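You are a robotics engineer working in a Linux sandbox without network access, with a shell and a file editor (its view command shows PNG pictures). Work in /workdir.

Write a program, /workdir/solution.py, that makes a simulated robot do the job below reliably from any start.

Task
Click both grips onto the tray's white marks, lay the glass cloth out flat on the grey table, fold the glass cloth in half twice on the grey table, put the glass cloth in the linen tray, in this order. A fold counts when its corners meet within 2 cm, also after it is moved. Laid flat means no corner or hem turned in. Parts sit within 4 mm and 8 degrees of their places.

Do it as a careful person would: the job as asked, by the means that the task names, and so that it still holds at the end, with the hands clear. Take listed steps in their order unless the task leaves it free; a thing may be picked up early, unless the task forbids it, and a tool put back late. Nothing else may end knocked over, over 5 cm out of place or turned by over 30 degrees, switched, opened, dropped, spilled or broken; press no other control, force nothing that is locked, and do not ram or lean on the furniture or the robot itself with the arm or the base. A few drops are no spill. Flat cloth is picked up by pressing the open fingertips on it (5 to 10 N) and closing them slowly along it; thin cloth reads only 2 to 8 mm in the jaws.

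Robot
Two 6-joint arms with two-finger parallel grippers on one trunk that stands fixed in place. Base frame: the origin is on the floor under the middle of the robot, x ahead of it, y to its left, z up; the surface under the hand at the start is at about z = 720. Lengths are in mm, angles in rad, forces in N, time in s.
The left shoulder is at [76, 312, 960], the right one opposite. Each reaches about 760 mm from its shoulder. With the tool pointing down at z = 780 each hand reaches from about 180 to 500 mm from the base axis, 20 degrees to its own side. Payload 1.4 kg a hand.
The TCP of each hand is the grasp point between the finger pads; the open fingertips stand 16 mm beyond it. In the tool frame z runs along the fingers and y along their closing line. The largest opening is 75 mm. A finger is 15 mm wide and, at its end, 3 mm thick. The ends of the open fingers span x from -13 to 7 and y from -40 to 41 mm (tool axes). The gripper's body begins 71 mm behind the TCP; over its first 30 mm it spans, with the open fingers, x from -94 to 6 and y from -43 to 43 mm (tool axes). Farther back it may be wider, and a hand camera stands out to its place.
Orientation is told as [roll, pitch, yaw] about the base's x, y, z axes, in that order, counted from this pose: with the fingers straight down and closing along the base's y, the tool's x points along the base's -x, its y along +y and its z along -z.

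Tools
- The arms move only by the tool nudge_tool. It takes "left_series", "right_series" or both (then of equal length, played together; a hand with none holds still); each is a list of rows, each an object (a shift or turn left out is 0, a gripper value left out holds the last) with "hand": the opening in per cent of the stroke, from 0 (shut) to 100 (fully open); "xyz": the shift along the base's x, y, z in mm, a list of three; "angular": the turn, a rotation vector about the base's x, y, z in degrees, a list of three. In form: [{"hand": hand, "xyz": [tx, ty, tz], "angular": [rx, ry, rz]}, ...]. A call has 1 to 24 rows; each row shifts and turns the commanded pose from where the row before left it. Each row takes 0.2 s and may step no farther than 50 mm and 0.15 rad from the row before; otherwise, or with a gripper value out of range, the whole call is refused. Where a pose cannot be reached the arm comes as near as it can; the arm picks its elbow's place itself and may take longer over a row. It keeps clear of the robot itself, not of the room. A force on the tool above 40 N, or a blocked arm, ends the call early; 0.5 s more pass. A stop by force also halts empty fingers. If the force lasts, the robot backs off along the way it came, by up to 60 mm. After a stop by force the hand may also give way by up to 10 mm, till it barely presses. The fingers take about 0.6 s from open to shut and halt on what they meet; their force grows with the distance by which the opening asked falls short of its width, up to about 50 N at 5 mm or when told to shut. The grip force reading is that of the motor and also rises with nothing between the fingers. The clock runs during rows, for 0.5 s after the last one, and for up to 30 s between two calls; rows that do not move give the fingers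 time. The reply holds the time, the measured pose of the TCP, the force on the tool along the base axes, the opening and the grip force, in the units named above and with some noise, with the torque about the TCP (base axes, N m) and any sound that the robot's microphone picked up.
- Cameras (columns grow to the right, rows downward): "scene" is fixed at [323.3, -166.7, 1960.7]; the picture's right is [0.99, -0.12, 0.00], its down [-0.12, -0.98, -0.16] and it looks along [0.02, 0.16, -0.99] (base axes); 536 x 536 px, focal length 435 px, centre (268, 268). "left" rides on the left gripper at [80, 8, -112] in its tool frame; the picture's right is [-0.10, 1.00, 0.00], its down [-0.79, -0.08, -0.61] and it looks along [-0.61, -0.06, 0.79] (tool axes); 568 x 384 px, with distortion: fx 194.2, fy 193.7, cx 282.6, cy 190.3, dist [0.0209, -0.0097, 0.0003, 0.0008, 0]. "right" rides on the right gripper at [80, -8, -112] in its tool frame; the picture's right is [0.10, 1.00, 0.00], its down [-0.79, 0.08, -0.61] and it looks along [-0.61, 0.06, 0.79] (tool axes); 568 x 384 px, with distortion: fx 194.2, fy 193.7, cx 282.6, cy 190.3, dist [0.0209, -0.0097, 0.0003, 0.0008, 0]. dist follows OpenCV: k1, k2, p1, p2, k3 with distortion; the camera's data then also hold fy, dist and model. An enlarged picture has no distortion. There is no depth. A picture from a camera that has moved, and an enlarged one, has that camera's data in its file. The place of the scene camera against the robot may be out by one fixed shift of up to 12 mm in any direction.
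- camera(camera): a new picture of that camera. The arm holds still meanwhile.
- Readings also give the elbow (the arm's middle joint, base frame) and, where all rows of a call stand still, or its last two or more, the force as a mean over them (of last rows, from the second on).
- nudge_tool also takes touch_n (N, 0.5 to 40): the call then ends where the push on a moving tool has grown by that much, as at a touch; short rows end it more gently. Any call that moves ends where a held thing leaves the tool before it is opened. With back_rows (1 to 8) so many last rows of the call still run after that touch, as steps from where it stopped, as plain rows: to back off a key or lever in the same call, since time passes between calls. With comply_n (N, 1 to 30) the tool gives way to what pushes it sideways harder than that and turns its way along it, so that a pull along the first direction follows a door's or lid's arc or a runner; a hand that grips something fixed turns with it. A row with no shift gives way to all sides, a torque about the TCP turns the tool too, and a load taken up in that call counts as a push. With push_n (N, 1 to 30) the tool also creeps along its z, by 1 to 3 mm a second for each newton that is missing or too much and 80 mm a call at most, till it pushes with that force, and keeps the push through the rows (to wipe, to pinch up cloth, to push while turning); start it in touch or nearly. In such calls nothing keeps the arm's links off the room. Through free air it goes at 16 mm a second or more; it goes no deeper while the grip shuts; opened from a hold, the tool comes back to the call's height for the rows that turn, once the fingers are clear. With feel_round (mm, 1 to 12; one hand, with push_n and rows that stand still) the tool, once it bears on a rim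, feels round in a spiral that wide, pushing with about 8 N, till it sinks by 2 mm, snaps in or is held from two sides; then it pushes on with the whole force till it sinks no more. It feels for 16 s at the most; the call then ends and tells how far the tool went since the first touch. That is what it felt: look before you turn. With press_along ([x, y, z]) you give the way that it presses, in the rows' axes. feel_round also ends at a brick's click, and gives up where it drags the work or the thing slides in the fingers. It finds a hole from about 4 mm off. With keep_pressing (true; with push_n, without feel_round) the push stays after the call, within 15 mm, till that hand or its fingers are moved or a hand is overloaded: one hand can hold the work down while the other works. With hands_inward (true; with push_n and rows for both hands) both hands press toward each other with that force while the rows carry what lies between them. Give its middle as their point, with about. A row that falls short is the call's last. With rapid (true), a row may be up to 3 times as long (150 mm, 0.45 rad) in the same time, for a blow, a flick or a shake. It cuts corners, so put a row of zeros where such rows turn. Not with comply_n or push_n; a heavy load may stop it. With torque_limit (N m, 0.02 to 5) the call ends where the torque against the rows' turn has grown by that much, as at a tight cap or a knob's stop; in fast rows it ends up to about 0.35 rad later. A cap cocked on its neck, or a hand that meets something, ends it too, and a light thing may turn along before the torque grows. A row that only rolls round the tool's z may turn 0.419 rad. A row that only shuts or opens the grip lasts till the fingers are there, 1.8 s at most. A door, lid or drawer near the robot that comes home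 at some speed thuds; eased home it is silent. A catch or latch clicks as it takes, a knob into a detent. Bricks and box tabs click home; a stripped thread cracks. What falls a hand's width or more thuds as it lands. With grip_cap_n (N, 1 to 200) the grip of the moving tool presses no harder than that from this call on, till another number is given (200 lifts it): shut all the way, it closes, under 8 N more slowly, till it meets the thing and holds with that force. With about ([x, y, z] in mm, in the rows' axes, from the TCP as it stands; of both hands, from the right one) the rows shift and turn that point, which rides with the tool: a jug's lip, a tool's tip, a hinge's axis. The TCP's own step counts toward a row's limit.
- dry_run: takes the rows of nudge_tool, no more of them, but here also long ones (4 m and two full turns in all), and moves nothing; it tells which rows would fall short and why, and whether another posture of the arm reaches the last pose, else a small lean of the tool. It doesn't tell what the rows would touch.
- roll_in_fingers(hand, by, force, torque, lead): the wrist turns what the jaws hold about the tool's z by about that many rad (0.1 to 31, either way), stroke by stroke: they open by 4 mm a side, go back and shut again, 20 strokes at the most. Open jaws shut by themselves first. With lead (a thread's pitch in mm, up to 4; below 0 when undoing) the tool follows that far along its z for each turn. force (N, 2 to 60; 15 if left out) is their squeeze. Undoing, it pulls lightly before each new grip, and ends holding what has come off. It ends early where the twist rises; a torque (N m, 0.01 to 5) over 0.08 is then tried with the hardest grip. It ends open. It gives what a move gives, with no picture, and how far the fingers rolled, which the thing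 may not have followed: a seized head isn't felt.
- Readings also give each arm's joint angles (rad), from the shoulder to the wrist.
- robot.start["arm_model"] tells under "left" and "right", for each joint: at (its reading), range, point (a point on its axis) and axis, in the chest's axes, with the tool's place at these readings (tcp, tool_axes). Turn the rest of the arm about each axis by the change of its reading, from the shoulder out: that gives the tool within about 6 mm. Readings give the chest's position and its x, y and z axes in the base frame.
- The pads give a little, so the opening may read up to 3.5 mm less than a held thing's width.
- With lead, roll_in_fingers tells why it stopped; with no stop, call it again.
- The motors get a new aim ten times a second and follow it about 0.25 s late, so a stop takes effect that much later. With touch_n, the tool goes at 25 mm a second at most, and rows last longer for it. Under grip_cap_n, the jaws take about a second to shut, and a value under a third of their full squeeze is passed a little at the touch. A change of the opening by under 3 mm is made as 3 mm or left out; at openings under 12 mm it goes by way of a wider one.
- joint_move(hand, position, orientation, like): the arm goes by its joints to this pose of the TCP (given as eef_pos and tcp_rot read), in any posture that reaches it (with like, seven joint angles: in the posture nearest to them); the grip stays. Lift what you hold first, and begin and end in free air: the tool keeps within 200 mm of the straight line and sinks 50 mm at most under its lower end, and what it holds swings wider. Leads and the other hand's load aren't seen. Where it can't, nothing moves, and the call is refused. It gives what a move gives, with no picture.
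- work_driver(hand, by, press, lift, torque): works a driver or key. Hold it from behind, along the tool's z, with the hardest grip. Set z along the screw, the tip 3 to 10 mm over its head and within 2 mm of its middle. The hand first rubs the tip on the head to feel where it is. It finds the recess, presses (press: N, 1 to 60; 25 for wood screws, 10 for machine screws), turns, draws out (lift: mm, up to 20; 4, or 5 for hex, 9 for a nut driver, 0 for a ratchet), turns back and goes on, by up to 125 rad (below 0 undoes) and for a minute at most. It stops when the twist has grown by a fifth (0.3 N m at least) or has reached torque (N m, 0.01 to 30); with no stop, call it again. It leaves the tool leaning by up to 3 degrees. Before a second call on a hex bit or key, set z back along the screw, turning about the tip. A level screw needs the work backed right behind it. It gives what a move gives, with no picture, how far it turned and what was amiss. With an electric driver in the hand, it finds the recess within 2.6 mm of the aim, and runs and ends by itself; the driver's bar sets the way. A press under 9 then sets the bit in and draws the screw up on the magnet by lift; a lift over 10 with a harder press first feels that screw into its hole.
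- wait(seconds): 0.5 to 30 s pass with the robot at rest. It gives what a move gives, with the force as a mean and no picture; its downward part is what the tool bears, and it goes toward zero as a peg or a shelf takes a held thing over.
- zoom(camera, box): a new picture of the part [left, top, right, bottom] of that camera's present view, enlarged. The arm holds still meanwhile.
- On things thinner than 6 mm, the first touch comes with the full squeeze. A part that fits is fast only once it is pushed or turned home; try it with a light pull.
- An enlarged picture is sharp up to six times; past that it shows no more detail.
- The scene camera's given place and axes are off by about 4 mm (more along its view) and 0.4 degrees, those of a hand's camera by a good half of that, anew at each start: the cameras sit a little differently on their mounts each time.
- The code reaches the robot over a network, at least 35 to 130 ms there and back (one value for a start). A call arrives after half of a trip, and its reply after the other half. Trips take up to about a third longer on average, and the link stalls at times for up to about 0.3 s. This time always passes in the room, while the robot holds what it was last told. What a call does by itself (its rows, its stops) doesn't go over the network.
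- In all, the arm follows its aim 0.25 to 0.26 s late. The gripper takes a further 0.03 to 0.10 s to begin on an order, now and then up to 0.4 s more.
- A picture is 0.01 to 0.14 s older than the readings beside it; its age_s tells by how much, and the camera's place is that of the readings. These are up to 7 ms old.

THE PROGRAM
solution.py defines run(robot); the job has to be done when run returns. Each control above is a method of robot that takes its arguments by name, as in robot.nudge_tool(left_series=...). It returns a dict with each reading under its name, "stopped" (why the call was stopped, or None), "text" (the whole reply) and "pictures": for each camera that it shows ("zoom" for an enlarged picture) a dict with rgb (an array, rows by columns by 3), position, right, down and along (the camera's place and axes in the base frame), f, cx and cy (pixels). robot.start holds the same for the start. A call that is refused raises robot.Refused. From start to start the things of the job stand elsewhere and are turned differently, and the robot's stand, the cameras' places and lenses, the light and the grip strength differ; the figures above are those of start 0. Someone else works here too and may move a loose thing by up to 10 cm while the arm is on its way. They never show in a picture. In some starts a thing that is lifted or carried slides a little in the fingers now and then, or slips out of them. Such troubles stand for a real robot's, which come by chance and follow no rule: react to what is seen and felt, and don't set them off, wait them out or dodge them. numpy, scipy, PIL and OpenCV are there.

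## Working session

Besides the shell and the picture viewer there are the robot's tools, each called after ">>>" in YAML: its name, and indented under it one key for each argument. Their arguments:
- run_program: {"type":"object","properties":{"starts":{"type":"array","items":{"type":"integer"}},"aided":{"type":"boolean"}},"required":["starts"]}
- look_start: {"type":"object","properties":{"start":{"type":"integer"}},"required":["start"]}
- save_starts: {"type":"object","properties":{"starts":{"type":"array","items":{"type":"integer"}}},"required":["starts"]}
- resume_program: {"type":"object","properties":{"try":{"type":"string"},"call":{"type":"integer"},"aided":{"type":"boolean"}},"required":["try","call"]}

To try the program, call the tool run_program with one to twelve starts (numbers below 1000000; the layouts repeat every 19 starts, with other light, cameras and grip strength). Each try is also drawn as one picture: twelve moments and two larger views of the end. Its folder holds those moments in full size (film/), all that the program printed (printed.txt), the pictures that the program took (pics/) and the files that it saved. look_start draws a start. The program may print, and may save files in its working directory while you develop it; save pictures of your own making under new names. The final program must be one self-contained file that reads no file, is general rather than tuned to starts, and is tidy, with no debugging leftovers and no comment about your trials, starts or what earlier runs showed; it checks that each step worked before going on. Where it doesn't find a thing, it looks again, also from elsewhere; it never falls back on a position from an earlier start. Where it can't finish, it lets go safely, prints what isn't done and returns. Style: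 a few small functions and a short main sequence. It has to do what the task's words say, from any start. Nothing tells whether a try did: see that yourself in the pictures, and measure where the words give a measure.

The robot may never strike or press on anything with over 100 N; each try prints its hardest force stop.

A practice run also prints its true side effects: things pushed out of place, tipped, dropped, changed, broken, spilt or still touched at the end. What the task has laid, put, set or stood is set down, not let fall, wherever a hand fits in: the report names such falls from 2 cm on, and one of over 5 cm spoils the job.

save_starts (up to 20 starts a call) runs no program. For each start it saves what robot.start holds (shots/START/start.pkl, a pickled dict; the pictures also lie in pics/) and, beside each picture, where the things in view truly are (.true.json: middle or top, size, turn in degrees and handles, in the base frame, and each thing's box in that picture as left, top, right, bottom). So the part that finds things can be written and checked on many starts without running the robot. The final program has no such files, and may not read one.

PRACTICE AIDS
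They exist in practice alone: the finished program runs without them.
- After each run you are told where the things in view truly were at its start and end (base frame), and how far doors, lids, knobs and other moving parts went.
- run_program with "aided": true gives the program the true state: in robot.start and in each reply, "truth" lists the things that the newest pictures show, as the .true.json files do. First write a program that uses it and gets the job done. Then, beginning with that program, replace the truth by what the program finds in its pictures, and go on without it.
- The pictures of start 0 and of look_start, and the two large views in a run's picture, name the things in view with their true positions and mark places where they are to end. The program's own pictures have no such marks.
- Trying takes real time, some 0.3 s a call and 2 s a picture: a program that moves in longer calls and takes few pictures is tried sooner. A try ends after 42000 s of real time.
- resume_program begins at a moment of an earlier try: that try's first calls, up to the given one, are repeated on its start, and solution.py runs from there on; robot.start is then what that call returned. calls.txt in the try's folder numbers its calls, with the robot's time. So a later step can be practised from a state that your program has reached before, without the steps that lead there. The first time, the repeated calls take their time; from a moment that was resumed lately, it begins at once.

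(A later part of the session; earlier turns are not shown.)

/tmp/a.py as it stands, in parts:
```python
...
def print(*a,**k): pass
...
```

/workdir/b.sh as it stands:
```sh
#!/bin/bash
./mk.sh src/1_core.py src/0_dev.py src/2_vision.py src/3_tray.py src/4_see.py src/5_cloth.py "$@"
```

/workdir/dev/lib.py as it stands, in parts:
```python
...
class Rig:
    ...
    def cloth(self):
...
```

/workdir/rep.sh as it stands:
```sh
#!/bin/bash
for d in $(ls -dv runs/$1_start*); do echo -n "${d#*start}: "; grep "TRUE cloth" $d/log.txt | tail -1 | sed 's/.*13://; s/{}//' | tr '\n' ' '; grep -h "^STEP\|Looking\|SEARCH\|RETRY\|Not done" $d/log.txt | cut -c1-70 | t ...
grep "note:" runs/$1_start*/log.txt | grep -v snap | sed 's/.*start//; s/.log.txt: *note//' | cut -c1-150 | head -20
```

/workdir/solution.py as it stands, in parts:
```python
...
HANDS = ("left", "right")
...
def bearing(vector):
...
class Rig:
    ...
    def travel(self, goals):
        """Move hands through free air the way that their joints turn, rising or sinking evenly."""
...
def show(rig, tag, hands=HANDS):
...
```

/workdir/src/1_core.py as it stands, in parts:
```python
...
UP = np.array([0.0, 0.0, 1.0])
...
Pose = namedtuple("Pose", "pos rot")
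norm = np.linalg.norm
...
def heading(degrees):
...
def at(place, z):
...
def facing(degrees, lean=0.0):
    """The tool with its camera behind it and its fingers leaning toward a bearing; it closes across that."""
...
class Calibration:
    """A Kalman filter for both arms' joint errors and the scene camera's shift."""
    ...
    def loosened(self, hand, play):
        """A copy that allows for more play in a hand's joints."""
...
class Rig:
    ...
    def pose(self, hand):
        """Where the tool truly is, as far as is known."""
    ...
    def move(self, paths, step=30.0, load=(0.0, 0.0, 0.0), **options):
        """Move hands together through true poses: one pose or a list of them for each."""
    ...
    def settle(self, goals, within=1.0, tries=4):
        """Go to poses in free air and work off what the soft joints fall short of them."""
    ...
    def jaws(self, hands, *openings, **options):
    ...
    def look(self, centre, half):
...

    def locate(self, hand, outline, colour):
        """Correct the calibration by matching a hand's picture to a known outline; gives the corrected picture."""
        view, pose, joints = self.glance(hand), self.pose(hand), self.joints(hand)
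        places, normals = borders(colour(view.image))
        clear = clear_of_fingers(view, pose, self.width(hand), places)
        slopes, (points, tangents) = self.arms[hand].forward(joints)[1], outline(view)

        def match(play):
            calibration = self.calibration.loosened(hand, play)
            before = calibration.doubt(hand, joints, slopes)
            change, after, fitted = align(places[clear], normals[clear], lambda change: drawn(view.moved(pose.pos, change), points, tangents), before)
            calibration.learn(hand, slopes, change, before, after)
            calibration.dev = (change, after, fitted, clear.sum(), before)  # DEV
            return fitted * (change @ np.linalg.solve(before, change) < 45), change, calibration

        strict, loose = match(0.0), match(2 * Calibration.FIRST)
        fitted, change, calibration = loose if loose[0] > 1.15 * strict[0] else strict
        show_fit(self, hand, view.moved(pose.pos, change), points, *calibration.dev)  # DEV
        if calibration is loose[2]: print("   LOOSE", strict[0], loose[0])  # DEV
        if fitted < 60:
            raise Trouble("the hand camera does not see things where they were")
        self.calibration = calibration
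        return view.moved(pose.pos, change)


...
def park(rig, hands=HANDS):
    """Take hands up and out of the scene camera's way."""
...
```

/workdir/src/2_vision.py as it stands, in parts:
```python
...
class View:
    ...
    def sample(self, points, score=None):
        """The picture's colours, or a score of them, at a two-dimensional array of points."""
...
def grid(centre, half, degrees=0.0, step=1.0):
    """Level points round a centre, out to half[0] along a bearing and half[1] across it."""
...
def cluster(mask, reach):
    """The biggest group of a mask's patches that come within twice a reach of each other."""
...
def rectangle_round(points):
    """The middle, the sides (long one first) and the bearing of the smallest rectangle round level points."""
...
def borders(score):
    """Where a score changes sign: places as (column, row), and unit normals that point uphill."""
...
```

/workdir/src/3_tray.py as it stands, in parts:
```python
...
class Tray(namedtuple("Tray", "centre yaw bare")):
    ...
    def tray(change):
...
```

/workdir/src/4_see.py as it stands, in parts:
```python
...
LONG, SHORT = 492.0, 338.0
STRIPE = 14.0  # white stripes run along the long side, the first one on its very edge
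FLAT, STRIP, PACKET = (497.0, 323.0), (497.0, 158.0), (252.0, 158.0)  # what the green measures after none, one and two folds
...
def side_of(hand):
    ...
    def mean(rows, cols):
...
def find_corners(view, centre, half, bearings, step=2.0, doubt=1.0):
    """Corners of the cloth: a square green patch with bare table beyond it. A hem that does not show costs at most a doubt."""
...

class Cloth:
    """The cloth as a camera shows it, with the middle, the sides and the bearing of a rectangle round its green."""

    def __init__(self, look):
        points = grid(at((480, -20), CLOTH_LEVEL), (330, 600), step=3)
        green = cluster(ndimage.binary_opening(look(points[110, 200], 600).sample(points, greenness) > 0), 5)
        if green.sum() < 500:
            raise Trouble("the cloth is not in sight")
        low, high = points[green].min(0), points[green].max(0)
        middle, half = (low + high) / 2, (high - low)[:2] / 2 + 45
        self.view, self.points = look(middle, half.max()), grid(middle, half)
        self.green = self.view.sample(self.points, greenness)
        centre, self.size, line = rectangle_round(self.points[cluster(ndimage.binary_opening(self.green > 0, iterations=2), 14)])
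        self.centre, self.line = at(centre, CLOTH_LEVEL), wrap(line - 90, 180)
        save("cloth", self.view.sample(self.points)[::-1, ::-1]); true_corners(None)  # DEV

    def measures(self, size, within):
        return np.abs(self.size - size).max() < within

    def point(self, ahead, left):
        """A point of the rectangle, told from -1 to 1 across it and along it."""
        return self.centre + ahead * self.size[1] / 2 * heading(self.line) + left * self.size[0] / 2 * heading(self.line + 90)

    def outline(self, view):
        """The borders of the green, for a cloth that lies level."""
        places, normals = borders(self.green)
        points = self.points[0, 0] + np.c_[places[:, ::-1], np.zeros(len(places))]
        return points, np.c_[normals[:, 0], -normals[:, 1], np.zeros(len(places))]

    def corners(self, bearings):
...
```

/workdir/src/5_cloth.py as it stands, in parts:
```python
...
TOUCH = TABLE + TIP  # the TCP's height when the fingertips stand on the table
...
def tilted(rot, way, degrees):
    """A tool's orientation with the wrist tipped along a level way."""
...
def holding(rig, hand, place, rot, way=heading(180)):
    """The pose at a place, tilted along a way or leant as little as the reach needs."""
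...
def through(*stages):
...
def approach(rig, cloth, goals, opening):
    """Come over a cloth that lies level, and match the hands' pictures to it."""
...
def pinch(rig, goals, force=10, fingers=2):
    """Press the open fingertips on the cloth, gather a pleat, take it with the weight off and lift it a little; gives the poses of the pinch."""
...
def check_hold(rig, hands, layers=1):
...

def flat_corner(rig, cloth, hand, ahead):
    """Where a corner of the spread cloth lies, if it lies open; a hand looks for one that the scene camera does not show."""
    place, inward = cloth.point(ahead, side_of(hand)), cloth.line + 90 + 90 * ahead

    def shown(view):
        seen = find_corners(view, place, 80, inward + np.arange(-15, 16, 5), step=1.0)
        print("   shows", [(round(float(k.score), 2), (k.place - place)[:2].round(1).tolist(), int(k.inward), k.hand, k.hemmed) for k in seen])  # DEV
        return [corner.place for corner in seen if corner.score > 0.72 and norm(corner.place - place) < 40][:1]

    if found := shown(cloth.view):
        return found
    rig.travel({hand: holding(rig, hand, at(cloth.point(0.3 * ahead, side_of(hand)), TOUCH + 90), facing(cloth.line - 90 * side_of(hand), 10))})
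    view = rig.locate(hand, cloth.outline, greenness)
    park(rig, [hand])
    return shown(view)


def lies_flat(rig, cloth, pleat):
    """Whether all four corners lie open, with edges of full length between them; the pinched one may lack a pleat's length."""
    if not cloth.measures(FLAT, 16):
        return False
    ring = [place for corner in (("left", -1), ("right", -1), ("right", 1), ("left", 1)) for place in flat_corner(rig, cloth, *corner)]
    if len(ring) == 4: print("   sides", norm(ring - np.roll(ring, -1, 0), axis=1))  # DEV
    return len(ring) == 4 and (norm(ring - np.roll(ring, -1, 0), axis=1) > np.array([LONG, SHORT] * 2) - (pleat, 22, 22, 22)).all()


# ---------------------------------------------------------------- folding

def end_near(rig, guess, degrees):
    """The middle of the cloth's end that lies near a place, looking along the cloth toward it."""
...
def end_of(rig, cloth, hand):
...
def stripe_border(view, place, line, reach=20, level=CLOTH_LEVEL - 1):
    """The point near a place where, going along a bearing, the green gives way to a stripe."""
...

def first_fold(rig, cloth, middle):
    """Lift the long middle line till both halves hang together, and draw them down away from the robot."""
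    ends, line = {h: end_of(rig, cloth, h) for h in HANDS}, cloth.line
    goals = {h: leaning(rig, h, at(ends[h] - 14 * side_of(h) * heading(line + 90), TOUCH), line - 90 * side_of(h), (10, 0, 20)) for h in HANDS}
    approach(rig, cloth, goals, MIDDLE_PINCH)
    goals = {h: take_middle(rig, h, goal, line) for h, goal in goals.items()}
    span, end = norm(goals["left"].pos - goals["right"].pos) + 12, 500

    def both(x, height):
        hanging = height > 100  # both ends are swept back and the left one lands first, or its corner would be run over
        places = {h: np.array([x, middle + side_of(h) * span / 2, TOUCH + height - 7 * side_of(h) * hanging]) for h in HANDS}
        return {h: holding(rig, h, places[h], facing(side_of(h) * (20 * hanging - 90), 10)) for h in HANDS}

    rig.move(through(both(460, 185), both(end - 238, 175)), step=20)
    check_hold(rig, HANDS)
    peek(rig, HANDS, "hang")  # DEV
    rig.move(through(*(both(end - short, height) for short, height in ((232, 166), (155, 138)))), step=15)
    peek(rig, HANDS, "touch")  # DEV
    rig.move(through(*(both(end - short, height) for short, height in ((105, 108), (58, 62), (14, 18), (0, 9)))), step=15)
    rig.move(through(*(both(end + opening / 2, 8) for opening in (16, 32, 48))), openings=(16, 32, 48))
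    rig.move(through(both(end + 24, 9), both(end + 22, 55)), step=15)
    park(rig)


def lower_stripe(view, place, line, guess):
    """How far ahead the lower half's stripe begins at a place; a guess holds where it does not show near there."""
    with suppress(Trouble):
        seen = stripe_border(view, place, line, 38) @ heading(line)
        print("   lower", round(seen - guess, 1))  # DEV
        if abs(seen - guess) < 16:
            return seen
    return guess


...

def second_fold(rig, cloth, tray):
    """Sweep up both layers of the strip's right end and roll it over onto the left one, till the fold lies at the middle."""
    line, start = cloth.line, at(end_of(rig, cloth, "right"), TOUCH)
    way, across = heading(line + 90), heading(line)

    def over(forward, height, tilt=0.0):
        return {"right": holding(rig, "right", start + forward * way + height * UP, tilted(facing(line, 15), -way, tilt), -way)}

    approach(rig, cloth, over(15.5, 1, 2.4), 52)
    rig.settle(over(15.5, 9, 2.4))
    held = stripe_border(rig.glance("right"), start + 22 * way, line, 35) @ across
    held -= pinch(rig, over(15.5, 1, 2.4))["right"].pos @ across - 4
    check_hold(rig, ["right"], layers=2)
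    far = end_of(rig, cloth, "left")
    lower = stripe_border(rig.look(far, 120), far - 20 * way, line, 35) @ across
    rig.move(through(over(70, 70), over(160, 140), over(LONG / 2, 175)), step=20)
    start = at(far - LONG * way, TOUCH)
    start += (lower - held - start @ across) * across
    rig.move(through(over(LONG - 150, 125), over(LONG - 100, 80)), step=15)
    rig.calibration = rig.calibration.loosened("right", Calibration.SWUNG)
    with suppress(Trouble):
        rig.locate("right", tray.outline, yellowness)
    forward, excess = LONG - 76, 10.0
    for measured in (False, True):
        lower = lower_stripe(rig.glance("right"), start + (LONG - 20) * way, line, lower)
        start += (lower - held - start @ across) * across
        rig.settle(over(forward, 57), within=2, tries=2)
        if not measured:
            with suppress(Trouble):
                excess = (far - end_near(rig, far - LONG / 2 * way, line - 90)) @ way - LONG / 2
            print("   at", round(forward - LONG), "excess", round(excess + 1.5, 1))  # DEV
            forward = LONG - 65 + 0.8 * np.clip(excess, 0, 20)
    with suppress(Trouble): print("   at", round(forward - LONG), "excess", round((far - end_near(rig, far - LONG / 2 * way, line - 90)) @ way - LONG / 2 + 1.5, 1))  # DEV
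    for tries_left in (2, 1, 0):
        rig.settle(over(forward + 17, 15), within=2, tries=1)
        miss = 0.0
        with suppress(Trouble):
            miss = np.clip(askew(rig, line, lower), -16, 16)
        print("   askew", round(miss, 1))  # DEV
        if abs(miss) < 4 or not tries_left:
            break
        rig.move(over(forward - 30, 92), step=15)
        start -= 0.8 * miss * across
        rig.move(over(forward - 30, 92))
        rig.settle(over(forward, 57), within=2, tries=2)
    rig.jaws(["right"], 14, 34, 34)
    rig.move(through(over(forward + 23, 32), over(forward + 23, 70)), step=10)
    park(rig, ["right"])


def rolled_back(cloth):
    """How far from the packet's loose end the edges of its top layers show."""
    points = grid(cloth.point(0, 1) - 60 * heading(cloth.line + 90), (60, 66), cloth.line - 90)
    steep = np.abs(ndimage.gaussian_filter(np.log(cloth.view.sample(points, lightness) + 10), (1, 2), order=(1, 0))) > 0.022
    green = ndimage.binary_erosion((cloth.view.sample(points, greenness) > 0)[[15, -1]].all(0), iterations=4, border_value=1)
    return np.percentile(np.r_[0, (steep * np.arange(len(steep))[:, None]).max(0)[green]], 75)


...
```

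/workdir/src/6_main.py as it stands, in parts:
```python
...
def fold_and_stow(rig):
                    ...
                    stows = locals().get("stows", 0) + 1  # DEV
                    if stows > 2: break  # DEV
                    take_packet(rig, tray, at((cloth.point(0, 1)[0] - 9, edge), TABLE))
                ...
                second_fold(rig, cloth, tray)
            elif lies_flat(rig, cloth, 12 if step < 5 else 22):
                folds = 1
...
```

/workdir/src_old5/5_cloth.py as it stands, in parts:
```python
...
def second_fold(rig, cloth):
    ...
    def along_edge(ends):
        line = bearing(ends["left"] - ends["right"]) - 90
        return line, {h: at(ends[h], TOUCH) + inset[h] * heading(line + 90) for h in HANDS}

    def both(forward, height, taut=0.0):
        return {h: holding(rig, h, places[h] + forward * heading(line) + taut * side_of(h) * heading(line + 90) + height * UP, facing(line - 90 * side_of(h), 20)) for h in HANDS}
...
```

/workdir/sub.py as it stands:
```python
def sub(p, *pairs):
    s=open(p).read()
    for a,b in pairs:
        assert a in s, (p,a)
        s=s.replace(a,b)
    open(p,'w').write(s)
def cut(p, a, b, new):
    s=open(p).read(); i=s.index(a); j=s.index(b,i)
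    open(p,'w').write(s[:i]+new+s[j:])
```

```bash
cd /workdir && python3 - <<'EOF'
from sub import *
cut('src/5_cloth.py','def lower_stripe(','def rolled_back(','''def second_fold(rig, cloth, tray):
    """Sweep up both layers of the strip's right end, and roll it over onto the left one."""
    start, way = at(end_of(rig, cloth, "right"), TOUCH), heading(cloth.line + 90)

    def over(forward, height, tilt=0.0):
        return {"right": holding(rig, "right", start + forward * way + height * UP, tilted(facing(cloth.line, 15), -way, tilt), -way)}

    approach(rig, cloth, over(15.5, 1, 2.4), 52)
    pinch(rig, over(15.5, 1, 2.4))
    check_hold(rig, ["right"], layers=2)
    end = end_of(rig, cloth, "left")
    view = rig.look(end, 120)
    rig.move(through(over(70, 70), over(160, 140), over(LONG / 2, 175)), step=20)
    lay_on_end(rig, tray, view, end, cloth.line)
    park(rig, ["right"])


def lay_on_end(rig, tray, view, end, line):
    """Lay the hem in the right hand on the strip's other end, steering by how that hand sees what a scene picture showed."""
    way, upright, outline = heading(line + 90), facing(line, 15), green_outline(view, grid(end, (110, 55)))
    place = at(stripe_border(view, end - 36 * way, line, 35), TOUCH) + STRIPE / 2 * heading(line)
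    rot = holding(rig, "right", place + 40 * UP, upright, -way).rot
    place -= 37 * at((rot - upright)[:, 2], 0)  # the hem hangs the way that the fingers point

    def over(forward, height):
        return {"right": Pose(place + forward * way + height * UP, rot)}

    def sight_end():
        with suppress(Trouble):
            rig.locate("right", lambda _: outline, greenness, least=140)
        print("   rel", (rig.pose("right").pos - place) @ np.c_[heading(line), way, UP])  # DEV

    rig.move(through(over(-114, 125), over(-64, 80)), step=15)
    rig.calibration = rig.calibration.loosened("right", Calibration.SWUNG)
    with suppress(Trouble):
        rig.locate("right", tray.outline, yellowness)
    sight_end()
    rig.settle(over(-40, 57), within=2, tries=2)
    sight_end()
    for tries_left in (2, 1, 0):
        rig.settle(over(-17, 57), within=2, tries=2)
        rig.settle(over(0, 14), within=2, tries=1)
        sight_end()
        if abs((rig.pose("right").pos - place) @ heading(line)) < 3.5 or not tries_left:
            break
        rig.move(over(-47, 92), step=15)
    rig.jaws(["right"], 14, 34, 34)
    rig.move(through(over(6, 32), over(6, 70)), step=10)


''')
sub('src/1_core.py',('def locate(self, hand, outline, colour):','def locate(self, hand, outline, colour, least=60):'),('if fitted < 60:','if fitted < least:'))
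sub('src/4_see.py',('''class Cloth:
''','''def green_outline(view, points):
    """The borders of the green, on a millimetre grid along the base's axes, for cloth that lies level."""
    places, normals = borders(view.sample(points, greenness))
    return points[0, 0] + np.c_[places[:, ::-1], np.zeros(len(places))], np.c_[normals[:, 0], -normals[:, 1], np.zeros(len(places))]


class Cloth:
'''),
('''        self.green = self.view.sample(self.points, greenness)
        centre, self.size, line = rectangle_round(self.points[cluster(ndimage.binary_opening(self.green > 0, iterations=2), 14)])
''','''        green = cluster(ndimage.binary_opening(self.view.sample(self.points, greenness) > 0, iterations=2), 14)
        centre, self.size, line = rectangle_round(self.points[green])
'''),
('''        """The borders of the green, for a cloth that lies level."""
        places, normals = borders(self.green)
        points = self.points[0, 0] + np.c_[places[:, ::-1], np.zeros(len(places))]
        return points, np.c_[normals[:, 0], -normals[:, 1], np.zeros(len(places))]
''','''        return green_outline(self.view, self.points)
'''),
('''        return np.abs(self.size - size).max() < within
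''','''        return (np.abs(self.size - size) < within).all()

    def deepen(self, depth):
        """Draw the rectangle out from its near side to a depth."""
        self.centre, self.size = self.point(-1, 0) + depth / 2 * heading(self.line), np.array([self.size[0], depth])
'''))
cut('src/5_cloth.py','''    if not cloth.measures(FLAT, 16):
        return False''','''

# ---------------------------------------------------------------- folding''','''    if not cloth.measures(FLAT, (16, 120)):
        return False
    if not cloth.measures(FLAT, 16):
        cloth.deepen(FLAT[1])  # furniture may hide the far part from the scene camera
    ring = []
    for corner in (("left", -1), ("right", -1), ("right", 1), ("left", 1)):
        if not (found := flat_corner(rig, cloth, *corner)):
            return False
        ring += found
    print("   sides", norm(ring - np.roll(ring, -1, 0), axis=1))  # DEV
    return (norm(ring - np.roll(ring, -1, 0), axis=1) > np.array([LONG, SHORT] * 2) - (pleat, 22, 22, 22)).all()
''')
EOF
grep -n "\.green\b" src/*.py; grep -n "end_near" src/*.py; ./b.sh src/6_main.py; ls runs/187_start127/*cloth*; grep -n "box\|STEP" runs/187_start127/log.txt | head
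```

```text
src/5_cloth.py:273:def end_near(rig, guess, degrees):
src/5_cloth.py:286:    return end_near(rig, cloth.point(0, side_of(hand)), cloth.line + 90 * side_of(hand))
src/5_cloth.py:473:            miss[1] = np.clip(fold - end_near(rig, (LANE, fold), -90)[1], miss[1] - 15, miss[1] + 15)
built
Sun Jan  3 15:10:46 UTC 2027
runs/187_start127/d017_cloth.png
runs/187_start127/d020_cloth.png
runs/187_start127/d040_cloth.png
runs/187_start127/d060_cloth.png
runs/187_start127/d080_cloth.png
runs/187_start127/d100_cloth.png
runs/187_start127/d120_cloth.png
runs/187_start127/d122_cloth.png
66:   box [ 435.3 -193.   722. ] [293.4 191. ] -27.9 folds 0 edge 516.2166334641511
67:STEP spread
75:   box [ 434.2 -139.5  722. ] [391.5 222.5] -14.3 folds 0 edge 516.2166334641511
76:STEP spread
105:   box [423.3 -33.3 722. ] [494.2 236.7] 3.2 folds 0 edge 516.2166334641511
106:STEP spread
134:   box [423.6 -33.3 722. ] [491.  237.3] 2.4 folds 0 edge 516.2166334641511
135:STEP spread
163:   box [423.5 -32.9 722. ] [491.  237.4] 2.4 folds 0 edge 516.2166334641511
164:STEP spread
```

```bash
cd /workdir && python3 - <<'EOF'
from sub import *
cut('src/5_cloth.py','def flat_corner(','''

# ---------------------------------------------------------------- folding''','''def flat_corner(rig, cloth, hand, place, inward):
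    """The corner of the spread cloth near a place, as a list that is empty unless it lies open; a hand looks for one that the scene camera does not show."""
    def shown(view):
        seen = find_corners(view, place, 80, inward + np.arange(-15, 16, 5), step=1.0)
        print("   shows", [(round(float(k.score), 2), (k.place - place)[:2].round(1).tolist(), int(k.inward), k.hand, k.hemmed) for k in seen])  # DEV
        return [corner.place for corner in seen if corner.score > 0.72 and norm(corner.place - place) < 40][:1]

    if found := shown(cloth.view):
        return found
    rig.travel({hand: holding(rig, hand, at(place + 113 * heading(inward), TOUCH + 90), facing(cloth.line - 90 * side_of(hand), 10))})
    with suppress(Trouble):
        found = shown(rig.locate(hand, cloth.outline, greenness))
    park(rig, [hand])
    return found


def flat_ends(rig, cloth, pleat):
    """The middles of the left and the right end, if all four corners lie open with edges of full length between them; the pinched one may lack a pleat."""
    if not cloth.measures(FLAT, (16, 120)):  # furniture may hide the far part from the scene camera
        return None
    near = [found for h in HANDS for found in flat_corner(rig, cloth, h, cloth.point(-1, side_of(h)), cloth.line)]
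    if len(near) < 2:
        return None
    line = bearing(near[0] - near[1]) - 90
    far = [found for h, place in zip(HANDS, near) for found in flat_corner(rig, cloth, h, place + SHORT * heading(line), line + 180)]
    ring = np.array(near + far[::-1])
    print("   sides", norm(ring - np.roll(ring, -1, 0), axis=1))  # DEV
    if len(far) < 2 or (norm(ring - np.roll(ring, -1, 0), axis=1) < np.array([LONG, SHORT] * 2) - (pleat, 22, 22, 22)).any():
        return None
    return dict(zip(HANDS, np.mean([near, far], axis=0)))
''')
sub('src/5_cloth.py',('''def first_fold(rig, cloth, middle):''','''def first_fold(rig, cloth, ends, middle):'''),
('''    ends, line = {h: end_of(rig, cloth, h) for h in HANDS}, cloth.line
''','''    line = bearing(ends["left"] - ends["right"]) - 90
    print("   ends", round(line - cloth.line, 1), [end + STRIPE / 2 * heading(line) - cloth.point(0, side_of(h)) for h, end in ends.items()])  # DEV
    ends = {h: end_near(rig, end + STRIPE / 2 * heading(line), line + 90 * side_of(h)) for h, end in ends.items()}
'''))
sub('src/6_main.py',('elif lies_flat(rig, cloth, 12 if step < 5 else 22):','elif ends := flat_ends(rig, cloth, 12 if step < 5 else 22):'),('first_fold(rig, cloth, middle)','first_fold(rig, cloth, ends, middle)'))
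cut('src/4_see.py','''
    def deepen(''','''
    def point(''','')
EOF
./b.sh src/6_main.py; python3 -m pyflakes solution.py 2>&1 | head; sed -n '/^class Cloth/,/^def near_pair/p' src/4_see.py
```

```text
built
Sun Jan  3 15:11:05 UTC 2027
python3.13: No module named pyflakes
class Cloth:
    """The cloth as a camera shows it, with the middle, the sides and the bearing of a rectangle round its green."""

    def __init__(self, look):
        points = grid(at((480, -20), CLOTH_LEVEL), (330, 600), step=3)
        green = cluster(ndimage.binary_opening(look(points[110, 200], 600).sample(points, greenness) > 0), 5)
        if green.sum() < 500:
            raise Trouble("the cloth is not in sight")
        low, high = points[green].min(0), points[green].max(0)
        middle, half = (low + high) / 2, (high - low)[:2] / 2 + 45
        self.view, self.points = look(middle, half.max()), grid(middle, half)
        green = cluster(ndimage.binary_opening(self.view.sample(self.points, greenness) > 0, iterations=2), 14)
        centre, self.size, line = rectangle_round(self.points[green])
        self.centre, self.line = at(centre, CLOTH_LEVEL), wrap(line - 90, 180)
        save("cloth", self.view.sample(self.points)[::-1, ::-1]); true_corners(None)  # DEV

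    def measures(self, size, within):
        return (np.abs(self.size - size) < within).all()

    def point(self, ahead, left):
        """A point of the rectangle, told from -1 to 1 across it and along it."""
        return self.centre + ahead * self.size[1] / 2 * heading(self.line) + left * self.size[0] / 2 * heading(self.line + 90)

    def outline(self, view):
        return green_outline(self.view, self.points)

    def corners(self, bearings):
        found = find_corners(self.view, self.centre, norm(self.size) / 2 + 50, bearings)
        print("   corners", [(round(float(k.score), 2), k.place[:2].astype(int).tolist(), int(k.inward), k.hand, k.hemmed) for k in found])  # DEV
        return found


def near_pair(cloth):
```

>>> run_program:
  starts: [127,384,137,128,139,140,141,142,143,144,145,146]
  aided: true

```text
start 127: the program ran to its end; ended at 477 s after 498 calls; force stops 0; side effects: none; picture: runs/188_start127/film.png
truly, at the start (base frame, mm): linen tray middle [394.0, 358.0, 740.0], turned -94.0 degrees; tray grip middle [346.0, 382.0, 736.0], turned -94.0 degrees; tray grip middle [443.0, 335.0, 736.0], turned -94.0 degrees; glass cloth middle [439.0, -168.0, 738.0], its own corners [[384.0, -54.0, 721.0], [526.0, -78.0, 721.0], [432.0, -200.0, 743.0], [275.0, -260.0, 722.0]], 30% lying open; grey table top [547.0, 39.0, 720.0], turned -90.0 degrees; linen tray top [394.0, 358.0, 725.0], turned -4.0 degrees
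truly, at the end (base frame, mm): linen tray middle [408.0, 367.0, 740.0], turned -92.0 degrees; tray grip middle [245.0, 371.0, 759.0], turned -92.0 degrees; tray grip middle [571.0, 362.0, 759.0], turned -91.0 degrees; glass cloth middle [426.0, 389.0, 733.0], its own corners [[552.0, 459.0, 726.0], [551.0, 439.0, 726.0], [551.0, 442.0, 731.0], [555.0, 448.0, 728.0]], 24% lying open; grey table top [547.0, 39.0, 720.0], turned -90.0 degrees; linen tray top [408.0, 367.0, 725.0], turned -2.0 degrees

start 384: the program ran to its end; ended at 621 s after 620 calls; force stops 0; side effects: none; picture: runs/188_start384/film.png
truly, at the start (base frame, mm): linen tray middle [390.0, 259.0, 740.0], turned -89.0 degrees; tray grip middle [339.0, 278.0, 736.0], turned -89.0 degrees; tray grip middle [440.0, 240.0, 736.0], turned -89.0 degrees; glass cloth middle [439.0, -268.0, 738.0], its own corners [[384.0, -154.0, 721.0], [526.0, -178.0, 721.0], [432.0, -300.0, 743.0], [275.0, -360.0, 722.0]], 30% lying open; grey table top [547.0, -61.0, 720.0], turned -90.0 degrees; linen tray top [390.0, 259.0, 725.0], turned 1.0 degrees
truly, at the end (base frame, mm): linen tray middle [397.0, 265.0, 740.0], turned -87.0 degrees; tray grip middle [234.0, 257.0, 759.0], turned -88.0 degrees; tray grip middle [559.0, 274.0, 759.0], turned -87.0 degrees; glass cloth middle [410.0, 276.0, 728.0], its own corners [[527.0, 362.0, 728.0], [523.0, 353.0, 726.0], [527.0, 357.0, 731.0], [527.0, 363.0, 729.0]], 26% lying open; grey table top [547.0, -61.0, 720.0], turned -90.0 degrees; linen tray top [397.0, 265.0, 725.0], turned 3.0 degrees

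start 137: the program ran to its end; ended at 624 s after 617 calls; force stops 0; side effects: none; picture: runs/188_start137/film.png
truly, at the start (base frame, mm): linen tray middle [390.0, 259.0, 740.0], turned -89.0 degrees; tray grip middle [339.0, 278.0, 736.0], turned -89.0 degrees; tray grip middle [440.0, 240.0, 736.0], turned -89.0 degrees; glass cloth middle [439.0, -268.0, 738.0], its own corners [[384.0, -154.0, 721.0], [526.0, -178.0, 721.0], [432.0, -300.0, 743.0], [275.0, -360.0, 722.0]], 30% lying open; grey table top [547.0, -61.0, 720.0], turned -90.0 degrees; linen tray top [390.0, 259.0, 725.0], turned 1.0 degrees
truly, at the end (base frame, mm): linen tray middle [399.0, 265.0, 740.0], turned -87.0 degrees; tray grip middle [236.0, 256.0, 759.0], turned -87.0 degrees; tray grip middle [562.0, 275.0, 759.0], turned -86.0 degrees; glass cloth middle [425.0, 275.0, 728.0], its own corners [[540.0, 364.0, 727.0], [540.0, 354.0, 726.0], [538.0, 361.0, 731.0], [542.0, 364.0, 729.0]], 26% lying open; grey table top [547.0, -61.0, 720.0], turned -90.0 degrees; linen tray top [399.0, 265.0, 725.0], turned 3.0 degrees

start 128: the program ran to its end; ended at 463 s after 466 calls; force stops 0; side effects: none; picture: runs/188_start128/film.png
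truly, at the start (base frame, mm): linen tray middle [449.0, 234.0, 740.0], turned -84.0 degrees; tray grip middle [398.0, 249.0, 736.0], turned -84.0 degrees; tray grip middle [501.0, 220.0, 736.0], turned -84.0 degrees; glass cloth middle [489.0, -268.0, 738.0], its own corners [[434.0, -154.0, 721.0], [576.0, -178.0, 721.0], [482.0, -300.0, 743.0], [325.0, -360.0, 722.0]], 30% lying open; grey table top [597.0, -61.0, 720.0], turned -90.0 degrees; linen tray top [449.0, 234.0, 725.0], turned 6.0 degrees
truly, at the end (base frame, mm): linen tray middle [457.0, 241.0, 740.0], turned -81.0 degrees; tray grip middle [296.0, 216.0, 759.0], turned -81.0 degrees; tray grip middle [618.0, 266.0, 759.0], turned -82.0 degrees; glass cloth middle [474.0, 247.0, 728.0], its own corners [[577.0, 347.0, 726.0], [578.0, 334.0, 726.0], [578.0, 341.0, 730.0], [583.0, 347.0, 727.0]], 26% lying open; grey table top [597.0, -61.0, 720.0], turned -90.0 degrees; linen tray top [457.0, 241.0, 725.0], turned 9.0 degrees

start 139: the program ran to its end; ended at 538 s after 554 calls; force stops 0; side effects: none; picture: runs/188_start139/film.png
truly, at the start (base frame, mm): linen tray middle [392.0, 369.0, 740.0], turned -91.0 degrees; tray grip middle [343.0, 390.0, 736.0], turned -91.0 degrees; tray grip middle [442.0, 348.0, 736.0], turned -91.0 degrees; glass cloth middle [439.0, -168.0, 738.0], its own corners [[384.0, -54.0, 721.0], [526.0, -78.0, 721.0], [432.0, -200.0, 743.0], [275.0, -260.0, 722.0]], 30% lying open; grey table top [547.0, 39.0, 720.0], turned -90.0 degrees; linen tray top [392.0, 369.0, 725.0], turned -1.0 degrees
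truly, at the end (base frame, mm): linen tray middle [402.0, 378.0, 740.0], turned -89.0 degrees; tray grip middle [239.0, 374.0, 759.0], turned -88.0 degrees; tray grip middle [565.0, 382.0, 759.0], turned -89.0 degrees; glass cloth middle [417.0, 387.0, 728.0], its own corners [[541.0, 460.0, 728.0], [540.0, 451.0, 726.0], [542.0, 454.0, 732.0], [544.0, 456.0, 728.0]], 26% lying open; grey table top [547.0, 39.0, 720.0], turned -90.0 degrees; linen tray top [402.0, 378.0, 725.0], turned 1.0 degrees

start 140: the program ran to its end; ended at 497 s after 532 calls; force stops 0; side effects: none; picture: runs/188_start140/film.png
truly, at the start (base frame, mm): linen tray middle [392.0, 319.0, 740.0], turned -91.0 degrees; tray grip middle [343.0, 340.0, 736.0], turned -91.0 degrees; tray grip middle [442.0, 298.0, 736.0], turned -91.0 degrees; glass cloth middle [439.0, -218.0, 738.0], its own corners [[384.0, -104.0, 721.0], [526.0, -128.0, 721.0], [432.0, -250.0, 743.0], [275.0, -310.0, 722.0]], 30% lying open; grey table top [547.0, -11.0, 720.0], turned -90.0 degrees; linen tray top [392.0, 319.0, 725.0], turned -1.0 degrees
truly, at the end (base frame, mm): linen tray middle [394.0, 323.0, 740.0], turned -91.0 degrees; tray grip middle [231.0, 326.0, 759.0], turned -91.0 degrees; tray grip middle [557.0, 321.0, 759.0], turned -91.0 degrees; glass cloth middle [404.0, 334.0, 728.0], its own corners [[527.0, 411.0, 727.0], [524.0, 399.0, 726.0], [528.0, 404.0, 732.0], [531.0, 405.0, 728.0]], 26% lying open; grey table top [547.0, -11.0, 720.0], turned -90.0 degrees; linen tray top [394.0, 323.0, 725.0], turned -1.0 degrees

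start 141: the program ran to its end; ended at 514 s after 514 calls; force stops 0; side effects: none; picture: runs/188_start141/film.png
truly, at the start (base frame, mm): linen tray middle [446.0, 254.0, 740.0], turned -87.0 degrees; tray grip middle [395.0, 271.0, 736.0], turned -87.0 degrees; tray grip middle [497.0, 237.0, 736.0], turned -87.0 degrees; glass cloth middle [489.0, -268.0, 738.0], its own corners [[434.0, -154.0, 721.0], [576.0, -178.0, 721.0], [482.0, -300.0, 743.0], [325.0, -360.0, 722.0]], 30% lying open; grey table top [597.0, -61.0, 720.0], turned -90.0 degrees; linen tray top [446.0, 254.0, 725.0], turned 3.0 degrees
truly, at the end (base frame, mm): linen tray middle [449.0, 257.0, 740.0], turned -86.0 degrees; tray grip middle [286.0, 247.0, 759.0], turned -86.0 degrees; tray grip middle [612.0, 267.0, 759.0], turned -87.0 degrees; glass cloth middle [467.0, 263.0, 728.0], its own corners [[574.0, 355.0, 727.0], [574.0, 346.0, 726.0], [583.0, 348.0, 730.0], [583.0, 354.0, 728.0]], 26% lying open; grey table top [597.0, -61.0, 720.0], turned -90.0 degrees; linen tray top [449.0, 257.0, 725.0], turned 4.0 degrees

start 142: the program ran to its end; ended at 513 s after 510 calls; force stops 0; side effects: none; picture: runs/188_start142/film.png
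truly, at the start (base frame, mm): linen tray middle [505.0, 218.0, 740.0], turned -92.0 degrees; tray grip middle [456.0, 240.0, 736.0], turned -92.0 degrees; tray grip middle [555.0, 196.0, 736.0], turned -92.0 degrees; glass cloth middle [539.0, -318.0, 738.0], its own corners [[484.0, -204.0, 721.0], [626.0, -228.0, 721.0], [532.0, -350.0, 743.0], [375.0, -410.0, 722.0]], 30% lying open; grey table top [647.0, -111.0, 720.0], turned -90.0 degrees; linen tray top [505.0, 218.0, 725.0], turned -2.0 degrees
truly, at the end (base frame, mm): linen tray middle [515.0, 224.0, 740.0], turned -89.0 degrees; tray grip middle [352.0, 221.0, 759.0], turned -89.0 degrees; tray grip middle [678.0, 226.0, 759.0], turned -89.0 degrees; glass cloth middle [532.0, 229.0, 728.0], its own corners [[649.0, 317.0, 728.0], [647.0, 310.0, 726.0], [647.0, 306.0, 731.0], [650.0, 311.0, 729.0]], 27% lying open; grey table top [647.0, -111.0, 720.0], turned -90.0 degrees; linen tray top [515.0, 224.0, 725.0], turned 1.0 degrees

start 143: the program ran to its end; ended at 573 s after 589 calls; force stops 0; side effects: none; picture: runs/188_start143/film.png
truly, at the start (base frame, mm): linen tray middle [401.0, 353.0, 740.0], turned -92.0 degrees; tray grip middle [352.0, 375.0, 736.0], turned -92.0 degrees; tray grip middle [450.0, 331.0, 736.0], turned -92.0 degrees; glass cloth middle [439.0, -168.0, 738.0], its own corners [[384.0, -54.0, 721.0], [526.0, -78.0, 721.0], [432.0, -200.0, 743.0], [275.0, -260.0, 722.0]], 30% lying open; grey table top [547.0, 39.0, 720.0], turned -90.0 degrees; linen tray top [401.0, 353.0, 725.0], turned -2.0 degrees
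truly, at the end (base frame, mm): linen tray middle [410.0, 364.0, 740.0], turned -89.0 degrees; tray grip middle [247.0, 361.0, 759.0], turned -89.0 degrees; tray grip middle [573.0, 367.0, 759.0], turned -89.0 degrees; glass cloth middle [416.0, 369.0, 728.0], its own corners [[519.0, 460.0, 727.0], [518.0, 453.0, 726.0], [536.0, 457.0, 728.0], [536.0, 464.0, 726.0]], 26% lying open; grey table top [547.0, 39.0, 720.0], turned -90.0 degrees; linen tray top [410.0, 364.0, 725.0], turned 1.0 degrees

start 144: the program ran to its end; ended at 513 s after 538 calls; force stops 0; side effects: none; picture: runs/188_start144/film.png
truly, at the start (base frame, mm): linen tray middle [392.0, 298.0, 740.0], turned -86.0 degrees; tray grip middle [341.0, 314.0, 736.0], turned -86.0 degrees; tray grip middle [443.0, 281.0, 736.0], turned -86.0 degrees; glass cloth middle [439.0, -218.0, 738.0], its own corners [[384.0, -104.0, 721.0], [526.0, -128.0, 721.0], [432.0, -250.0, 743.0], [275.0, -310.0, 722.0]], 30% lying open; grey table top [547.0, -11.0, 720.0], turned -90.0 degrees; linen tray top [392.0, 298.0, 725.0], turned 4.0 degrees
truly, at the end (base frame, mm): linen tray middle [398.0, 303.0, 740.0], turned -84.0 degrees; tray grip middle [236.0, 286.0, 759.0], turned -84.0 degrees; tray grip middle [560.0, 320.0, 759.0], turned -84.0 degrees; glass cloth middle [408.0, 308.0, 728.0], its own corners [[516.0, 405.0, 728.0], [516.0, 397.0, 726.0], [515.0, 399.0, 731.0], [517.0, 404.0, 729.0]], 26% lying open; grey table top [547.0, -11.0, 720.0], turned -90.0 degrees; linen tray top [398.0, 303.0, 725.0], turned 6.0 degrees

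start 145: the program ran to its end; ended at 546 s after 504 calls; force stops 0; side effects: none; picture: runs/188_start145/film.png
truly, at the start (base frame, mm): linen tray middle [499.0, 259.0, 740.0], turned -95.0 degrees; tray grip middle [451.0, 283.0, 736.0], turned -95.0 degrees; tray grip middle [547.0, 234.0, 736.0], turned -95.0 degrees; glass cloth middle [539.0, -268.0, 738.0], its own corners [[484.0, -154.0, 721.0], [626.0, -178.0, 721.0], [532.0, -300.0, 743.0], [375.0, -360.0, 722.0]], 30% lying open; grey table top [647.0, -61.0, 720.0], turned -90.0 degrees; linen tray top [499.0, 259.0, 725.0], turned -5.0 degrees
truly, at the end (base frame, mm): linen tray middle [505.0, 264.0, 740.0], turned -92.0 degrees; tray grip middle [343.0, 272.0, 759.0], turned -92.0 degrees; tray grip middle [668.0, 257.0, 759.0], turned -92.0 degrees; glass cloth middle [515.0, 281.0, 728.0], its own corners [[638.0, 354.0, 727.0], [638.0, 343.0, 726.0], [637.0, 348.0, 730.0], [642.0, 350.0, 728.0]], 26% lying open; grey table top [647.0, -61.0, 720.0], turned -90.0 degrees; linen tray top [505.0, 264.0, 725.0], turned -2.0 degrees

start 146: the program ran to its end; ended at 545 s after 539 calls; force stops 0; side effects: none; picture: runs/188_start146/film.png
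truly, at the start (base frame, mm): linen tray middle [394.0, 358.0, 740.0], turned -94.0 degrees; tray grip middle [346.0, 382.0, 736.0], turned -94.0 degrees; tray grip middle [443.0, 335.0, 736.0], turned -94.0 degrees; glass cloth middle [439.0, -168.0, 738.0], its own corners [[384.0, -54.0, 721.0], [526.0, -78.0, 721.0], [432.0, -200.0, 743.0], [275.0, -260.0, 722.0]], 30% lying open; grey table top [547.0, 39.0, 720.0], turned -90.0 degrees; linen tray top [394.0, 358.0, 725.0], turned -4.0 degrees
truly, at the end (base frame, mm): linen tray middle [403.0, 366.0, 740.0], turned -92.0 degrees; tray grip middle [240.0, 372.0, 759.0], turned -92.0 degrees; tray grip middle [566.0, 361.0, 759.0], turned -92.0 degrees; glass cloth middle [412.0, 383.0, 728.0], its own corners [[540.0, 446.0, 726.0], [539.0, 434.0, 726.0], [542.0, 440.0, 730.0], [543.0, 447.0, 728.0]], 26% lying open; grey table top [547.0, 39.0, 720.0], turned -90.0 degrees; linen tray top [403.0, 366.0, 725.0], turned -2.0 degrees
```

```bash
cd /workdir; ./rep.sh 188 | cut -c1-200; python3 dev/t14.py 188; python3 dev/u12.py 188; for s in 127 384 137 128 139 140 141 142 143 144 145 146; do echo -n "$s: "; grep -h "^   rel\|^   ends" runs/188_start$s/log.txt | tr '\n' ' ' | sed 's/array//g; s/  */ /g'; echo; done
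```

```text
127:  [20.   5.8  7.8 11.6 17.7 10. ]  spread spread fold1 fold2 uncurl slide stow home 
128:  [13.   8.1  8.4  6.1  7.3 14. ]  spread spread fold1 fold2 uncurl slide stow home 
137:  [10.   8.8  5.4  2.8  5.4 10.6]  spread spread fold1 fold2 uncurl slide stow home 
139:  [9.3 7.  4.9 5.  7.3 6.7]  spread spread fold1 fold2 unroll uncurl slide stow home 
140:  [12.4  8.8  5.1  7.3  8.7  9.4]  spread spread fold1 fold2 uncurl slide stow home 
141:  [ 9.1 10.   6.3  9.1 11.8 12.2]  spread spread fold1 fold2 uncurl slide stow home 
142:  [ 7.5  6.4  6.2  6.2 11.6  4.4]  spread spread fold1 fold2 uncurl slide stow home 
143:  [ 7.1 18.5  7.3 17.5 17.3 21.1]  spread spread fold1    RETRY middle left 2.3 fold2 uncurl slide stow home Looking again: stopped in row 11 (left hand): the held thing left the  
144:  [8.2 5.5 5.7 1.7 6.8 7.7]  spread spread fold1 fold2 Looking again: a place is out of reach. uncurl slide stow home 
145:  [11.   6.5  5.7  5.7  6.8  8.3]  spread spread fold1 fold2 uncurl slide stow home 
146:  [12.   7.8  7.3  3.7  7.5 13.7]  spread spread fold1 fold2 uncurl slide stow home 
384:  [10.   7.5  6.3  1.4  5.8 11.2]  spread spread fold1 fold2 uncurl slide stow home 
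127: 373.4 ['stopped in row 6 (left hand): the held thing left the tool; the commanded pose is now the measured one']
137: 449.1 ['stopped in row 2 (right hand): the held thing left the tool; the commanded pose is now the measured one']
140: 378.0 ["right hand out of reach, approached as far as the arm can: row 1 (row 1: the arm can't take that pose from this posture; short by 12.0 mm
142: 324.8 ["left hand out of reach, approached as far as the arm can: row 1 (row 1: the arm can't take that pose from this posture; short by 11.0 mm 
143: 531.8 ['stopped in row 11 (left hand): the held thing left the tool; the commanded pose is now the measured one']
143: 553.5 ["left hand out of reach, approached as far as the arm can: row 1 (row 1: the arm can't take that pose from this posture; short by 0.0 mm a
144: 389.5 ["right hand out of reach, approached as far as the arm can: row 2 (row 2: the arm can't take that pose from this posture; short by 3.0 mm 
144: 392.0 ["right hand out of reach, approached as far as the arm can: row 1 (row 1: the arm can't take that pose from this posture; short by 16.0 mm
146: 398.6 ['right hand out of reach, approached as far as the arm can: row 1 (row 1: the arm is stretched; short by 9.0 mm and 0.0 rad)']
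384: 196.0 ["left hand out of reach, approached as far as the arm can: row 1 (row 1: the arm can't take that pose from this posture; short by 0.0 mm a
188_start127
    fold2 L  -3  -8  -1 T -19 -12  -3 z  8 D 19
    uncur L  -2  -5  -3 T -21 -13  -5 z  5 D 21
    slide L  -2  -7  -6 T -22 -12  -5 z  6 D 22
    stow  L   2  -3   0 T -20  -9  -3 z  5 D 20
188_start128
    fold2 L  -2 -12  -9 T -12  -9   1 z  4 D 14
    uncur L  -3 -14 -12 T -11  -7  -1 z  3 D 16
    slide L  -4 -13 -13 T -12  -8  -1 z -1 D 16
    stow  L  -2  -7  -2 T -13 -13  -7 z  4 D 15
188_start137
    fold2 L  -5 -11  -4 T  -7  -3   4 z  5 D 11
    uncur L  -4 -14 -12 T  -7  -3   2 z  5 D 14
    slide L  -4 -12 -12 T  -7  -3   2 z  1 D 14
    stow  L  -1  -4   1 T -10 -11  -9 z  5 D 12
188_start139
    fold2 L  -2  38  57 T -13  -7   4 z 17 D 63
    unrol L  -3  -9  -6 T -14  -9  -2 z 11 D 16
    uncur L  -1 -10 -12 T -14  -9  -3 z  5 D 16
    slide L  -2 -10 -13 T -13  -9  -2 z  2 D 16
    stow  L   3  -1  -0 T -13  -9  -7 z  6 D 13
188_start140
    fold2 L  -3  -9  -4 T -12  -3   1 z  7 D 14
    uncur L  -5 -15 -15 T -12  -3   1 z  4 D 17
    slide L  -4 -12 -15 T -12  -3   1 z -1 D 17
    stow  L  -3  -6  -4 T -12  -8  -6 z  6 D 12
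188_start141
    fold2 L  -7 -12  -9 T  -6  -3   7 z  7 D 14
    uncur L  -6 -18 -21 T  -6  -1   6 z  2 D 22
    slide L  -7 -18 -21 T  -5  -1   6 z -4 D 22
    stow  L  -2 -10  -9 T  -9 -10  -3 z  4 D 14
188_start142
    fold2 L  -6  -9  -9 T  -8   3  14 z  5 D 22
    uncur L  -6 -13 -16 T  -7   3  14 z  4 D 23
    slide L  -6 -13 -15 T  -7   3  12 z  0 D 21
    stow  L  -1  -2   1 T  -7  -1   4 z  5 D 12
188_start143
    fold2 L  -4  -9  -6 T  -8 -11  -5 z  5 D 14
    uncur L  -4  -9  -7 T  -7 -11  -6 z  5 D 15
    slide L  -4  -9  -7 T  -7 -11  -6 z  5 D 15
    stow  L  -2 -19 -19 T  -8 -10  -3 z  2 D 22
188_start144
    fold2 L  -5  -8  -3 T  -9  -7   1 z  7 D 11
    uncur L  -5  -8  -6 T  -9  -8  -2 z  6 D 11
    slide L  -5  -8  -6 T  -9  -7  -1 z  4 D 11
    stow  L  -1  -2   1 T  -9  -9  -5 z  6 D 10
188_start145
    fold2 L  -4  -6  -1 T -14  -7   3 z  7 D 18
    uncur L  -2  -8  -6 T -12  -7   2 z  5 D 15
    slide L  -4  -9  -8 T -12  -7   1 z  3 D 14
    stow  L   1  -3   2 T -12  -8  -7 z  5 D 12
188_start146
    fold2 L  -1  -3   1 T -15 -16  -8 z  8 D 16
    uncur L  -1  -4  -1 T -15 -17  -9 z  4 D 17
    slide L  -2  -4  -6 T -14 -15  -7 z  7 D 16
    stow  L   0  -3  -4 T -12 -14  -7 z  4 D 15
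188_start384
    fold2 L  -4  -6  -1 T -10  -6   1 z  7 D 13
    uncur L  -3  -8 -11 T -10  -7   1 z  2 D 14
    slide L  -3  -9 -11 T -11  -8  -1 z  1 D 13
    stow  L  -3  -4  -4 T -12 -13  -8 z  5 D 14
188_start127 all [19.2 21.1 22.  20. ] four [19.2 21.1 22.  20. ]
188_start128 all [14.5 15.7 16.4 14.8] four [12.5 12.4 13.1 13.2]
188_start137 all [11.4 14.3 13.7 11.9] four [10.7 13.2 12.2 10.3]
188_start139 all [15.9 16.3 15.7 13.2] four [14.4 14.  13.5 13.2]
188_start140 all [14.3 16.5 17.1 12.4] four [12.7 15.6 15.1 12.4]
188_start141 all [14.1 21.9 22.2 14.3] four [13.4 21.9 22.2 10.3]
188_start142 all [22.3 23.5 21.  11.6] four [16.9 21.6 19.2  7.3]
188_start143 all [14.4 14.5 15.1 21.6] four [ 9.3 10.5 10.5 19.7]
188_start144 all [11.4 11.5 10.7  9.7] four [10.7 10.5  9.9  9.1]
188_start145 all [18.3 14.9 13.9 12. ] four [14.6 12.3 12.6 12. ]
188_start146 all [16.3 17.3 15.6 14.9] four [15.  15.  14.1 12. ]
188_start384 all [12.9 13.6 12.8 13.9] four [10.8 11.2 11.4 12.4]
mean
[[-11.2   4.1  -6.8   8.5   1.2   4.2]
 [-10.9   3.4  -6.9  10.4   0.   10.2]
 [-11.    3.4  -7.1  10.   -0.4  10.9]
 [-11.4   1.1  -9.8   5.6  -5.2   3.2]]
sd
[[3.7 1.5 4.8 2.5 5.5 3.2]
 [4.1 1.8 5.2 4.2 5.8 5.5]
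 [4.3 1.9 5.1 3.7 5.3 4.7]
 [3.2 1.4 3.3 4.4 3.3 5.7]]
-2 [(-6, 0.29), (-4, 0.2), (-2, 0.17), (0, 0.16), (2, 0.17)]
0 [(-6, 0.33), (-4, 0.23), (-2, 0.19), (0, 0.19), (2, 0.2)]
2 [(-6, 0.41), (-4, 0.28), (-2, 0.22), (0, 0.21), (2, 0.23)]
4 [(-6, 0.5), (-4, 0.36), (-2, 0.28), (0, 0.25), (2, 0.27)]
127:  ends 0.0 [([39.9, -5. , 0. ]), ([39.8, 1.8, 0. ])] rel [ 6.7 -83.3 67.4] rel [ -1. -41.8 59.6] rel [ 3.3 -1.7 14.2] 
384:  ends -0.2 [([-3.1, -5.2, 0. ]), ([-4.5, -2.7, 0. ])] rel [ 2.5 -64.8 76.4] rel [ 0.9 -39.6 58.3] rel [ 0.4 -1.2 14.9] 
137:  ends 0.1 [([-2.9, -4.2, 0. ]), ([-1.6, 2.2, 0. ])] rel [ 0.5 -74.2 67.1] rel [ -1.5 -39.8 58. ] rel [ 1.1 -2.1 15.2] 
128:  ends 0.0 [([-3.3, -5.3, 0. ]), ([-3.1, 1.6, 0. ])] rel [ 19.3 -77.7 63.2] rel [ -1.4 -43.6 65.9] rel [ 0.6 0.5 14.2] 
139:  ends -0.1 [([-1.1, -5.6, 0. ]), ([-1.6, 1.4, 0. ])] rel [ 16.3 -79.1 59.4] rel [ -3. -44.4 63.8] rel [ 0.4 -1.6 15.1] 
140:  ends 0.1 [([-4.1, -4.7, 0. ]), ([-3.4, 2.5, 0. ])] rel [ 1.8 -77.4 69.8] rel [ 0.6 -39.7 57.9] rel [ 1. -1.2 12.3] 
141:  ends -0.2 [([-1.4, -6.2, 0. ]), ([-3.7, 4.9, 0. ])] rel [ 7.3 -84.7 68.3] rel [ -1.1 -39.5 58.7] rel [ 2.3 1.6 15. ] 
142:  ends -0.2 [([-2.3, -6. , 0. ]), ([-4.3, 2.3, 0. ])] rel [ 10.2 -80.4 84.6] rel [ 5.7 -44.8 51.6] rel [ 4.1 -5.9 14. ] rel [ 0. -1. 14.1] 
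143:  ends -0.2 [([-2.6, -6.1, 0. ]), ([-4. , 4.8, 0. ])] rel [ 4.6 -69. 73.1] rel [ -3. -41.2 55.2] rel [-0.1 1. 14.6] 
144:  ends -0.0 [([-3.2, -5. , 0. ]), ([-3.5, 2.3, 0. ])] rel [ 3.7 -74. 72.2] rel [ -0.5 -38.8 56.9] rel [ 0.8 -0.2 13.3] 
145:  ends -0.0 [([-3. , -5.9, 0. ]), ([-3.2, 2.5, 0. ])] rel [ 0.3 -73.6 71.5] rel [ -0.1 -40. 56.4] rel [-1. -0.6 14.8] 
146:  ends 0.1 [([-3.7, -4.8, 0. ]), ([-2.6, 2.9, 0. ])] rel [ 6.2 -74.8 64.9] rel [ -1.7 -41. 60. ] rel [ 0.2 0.2 15.7] 
```

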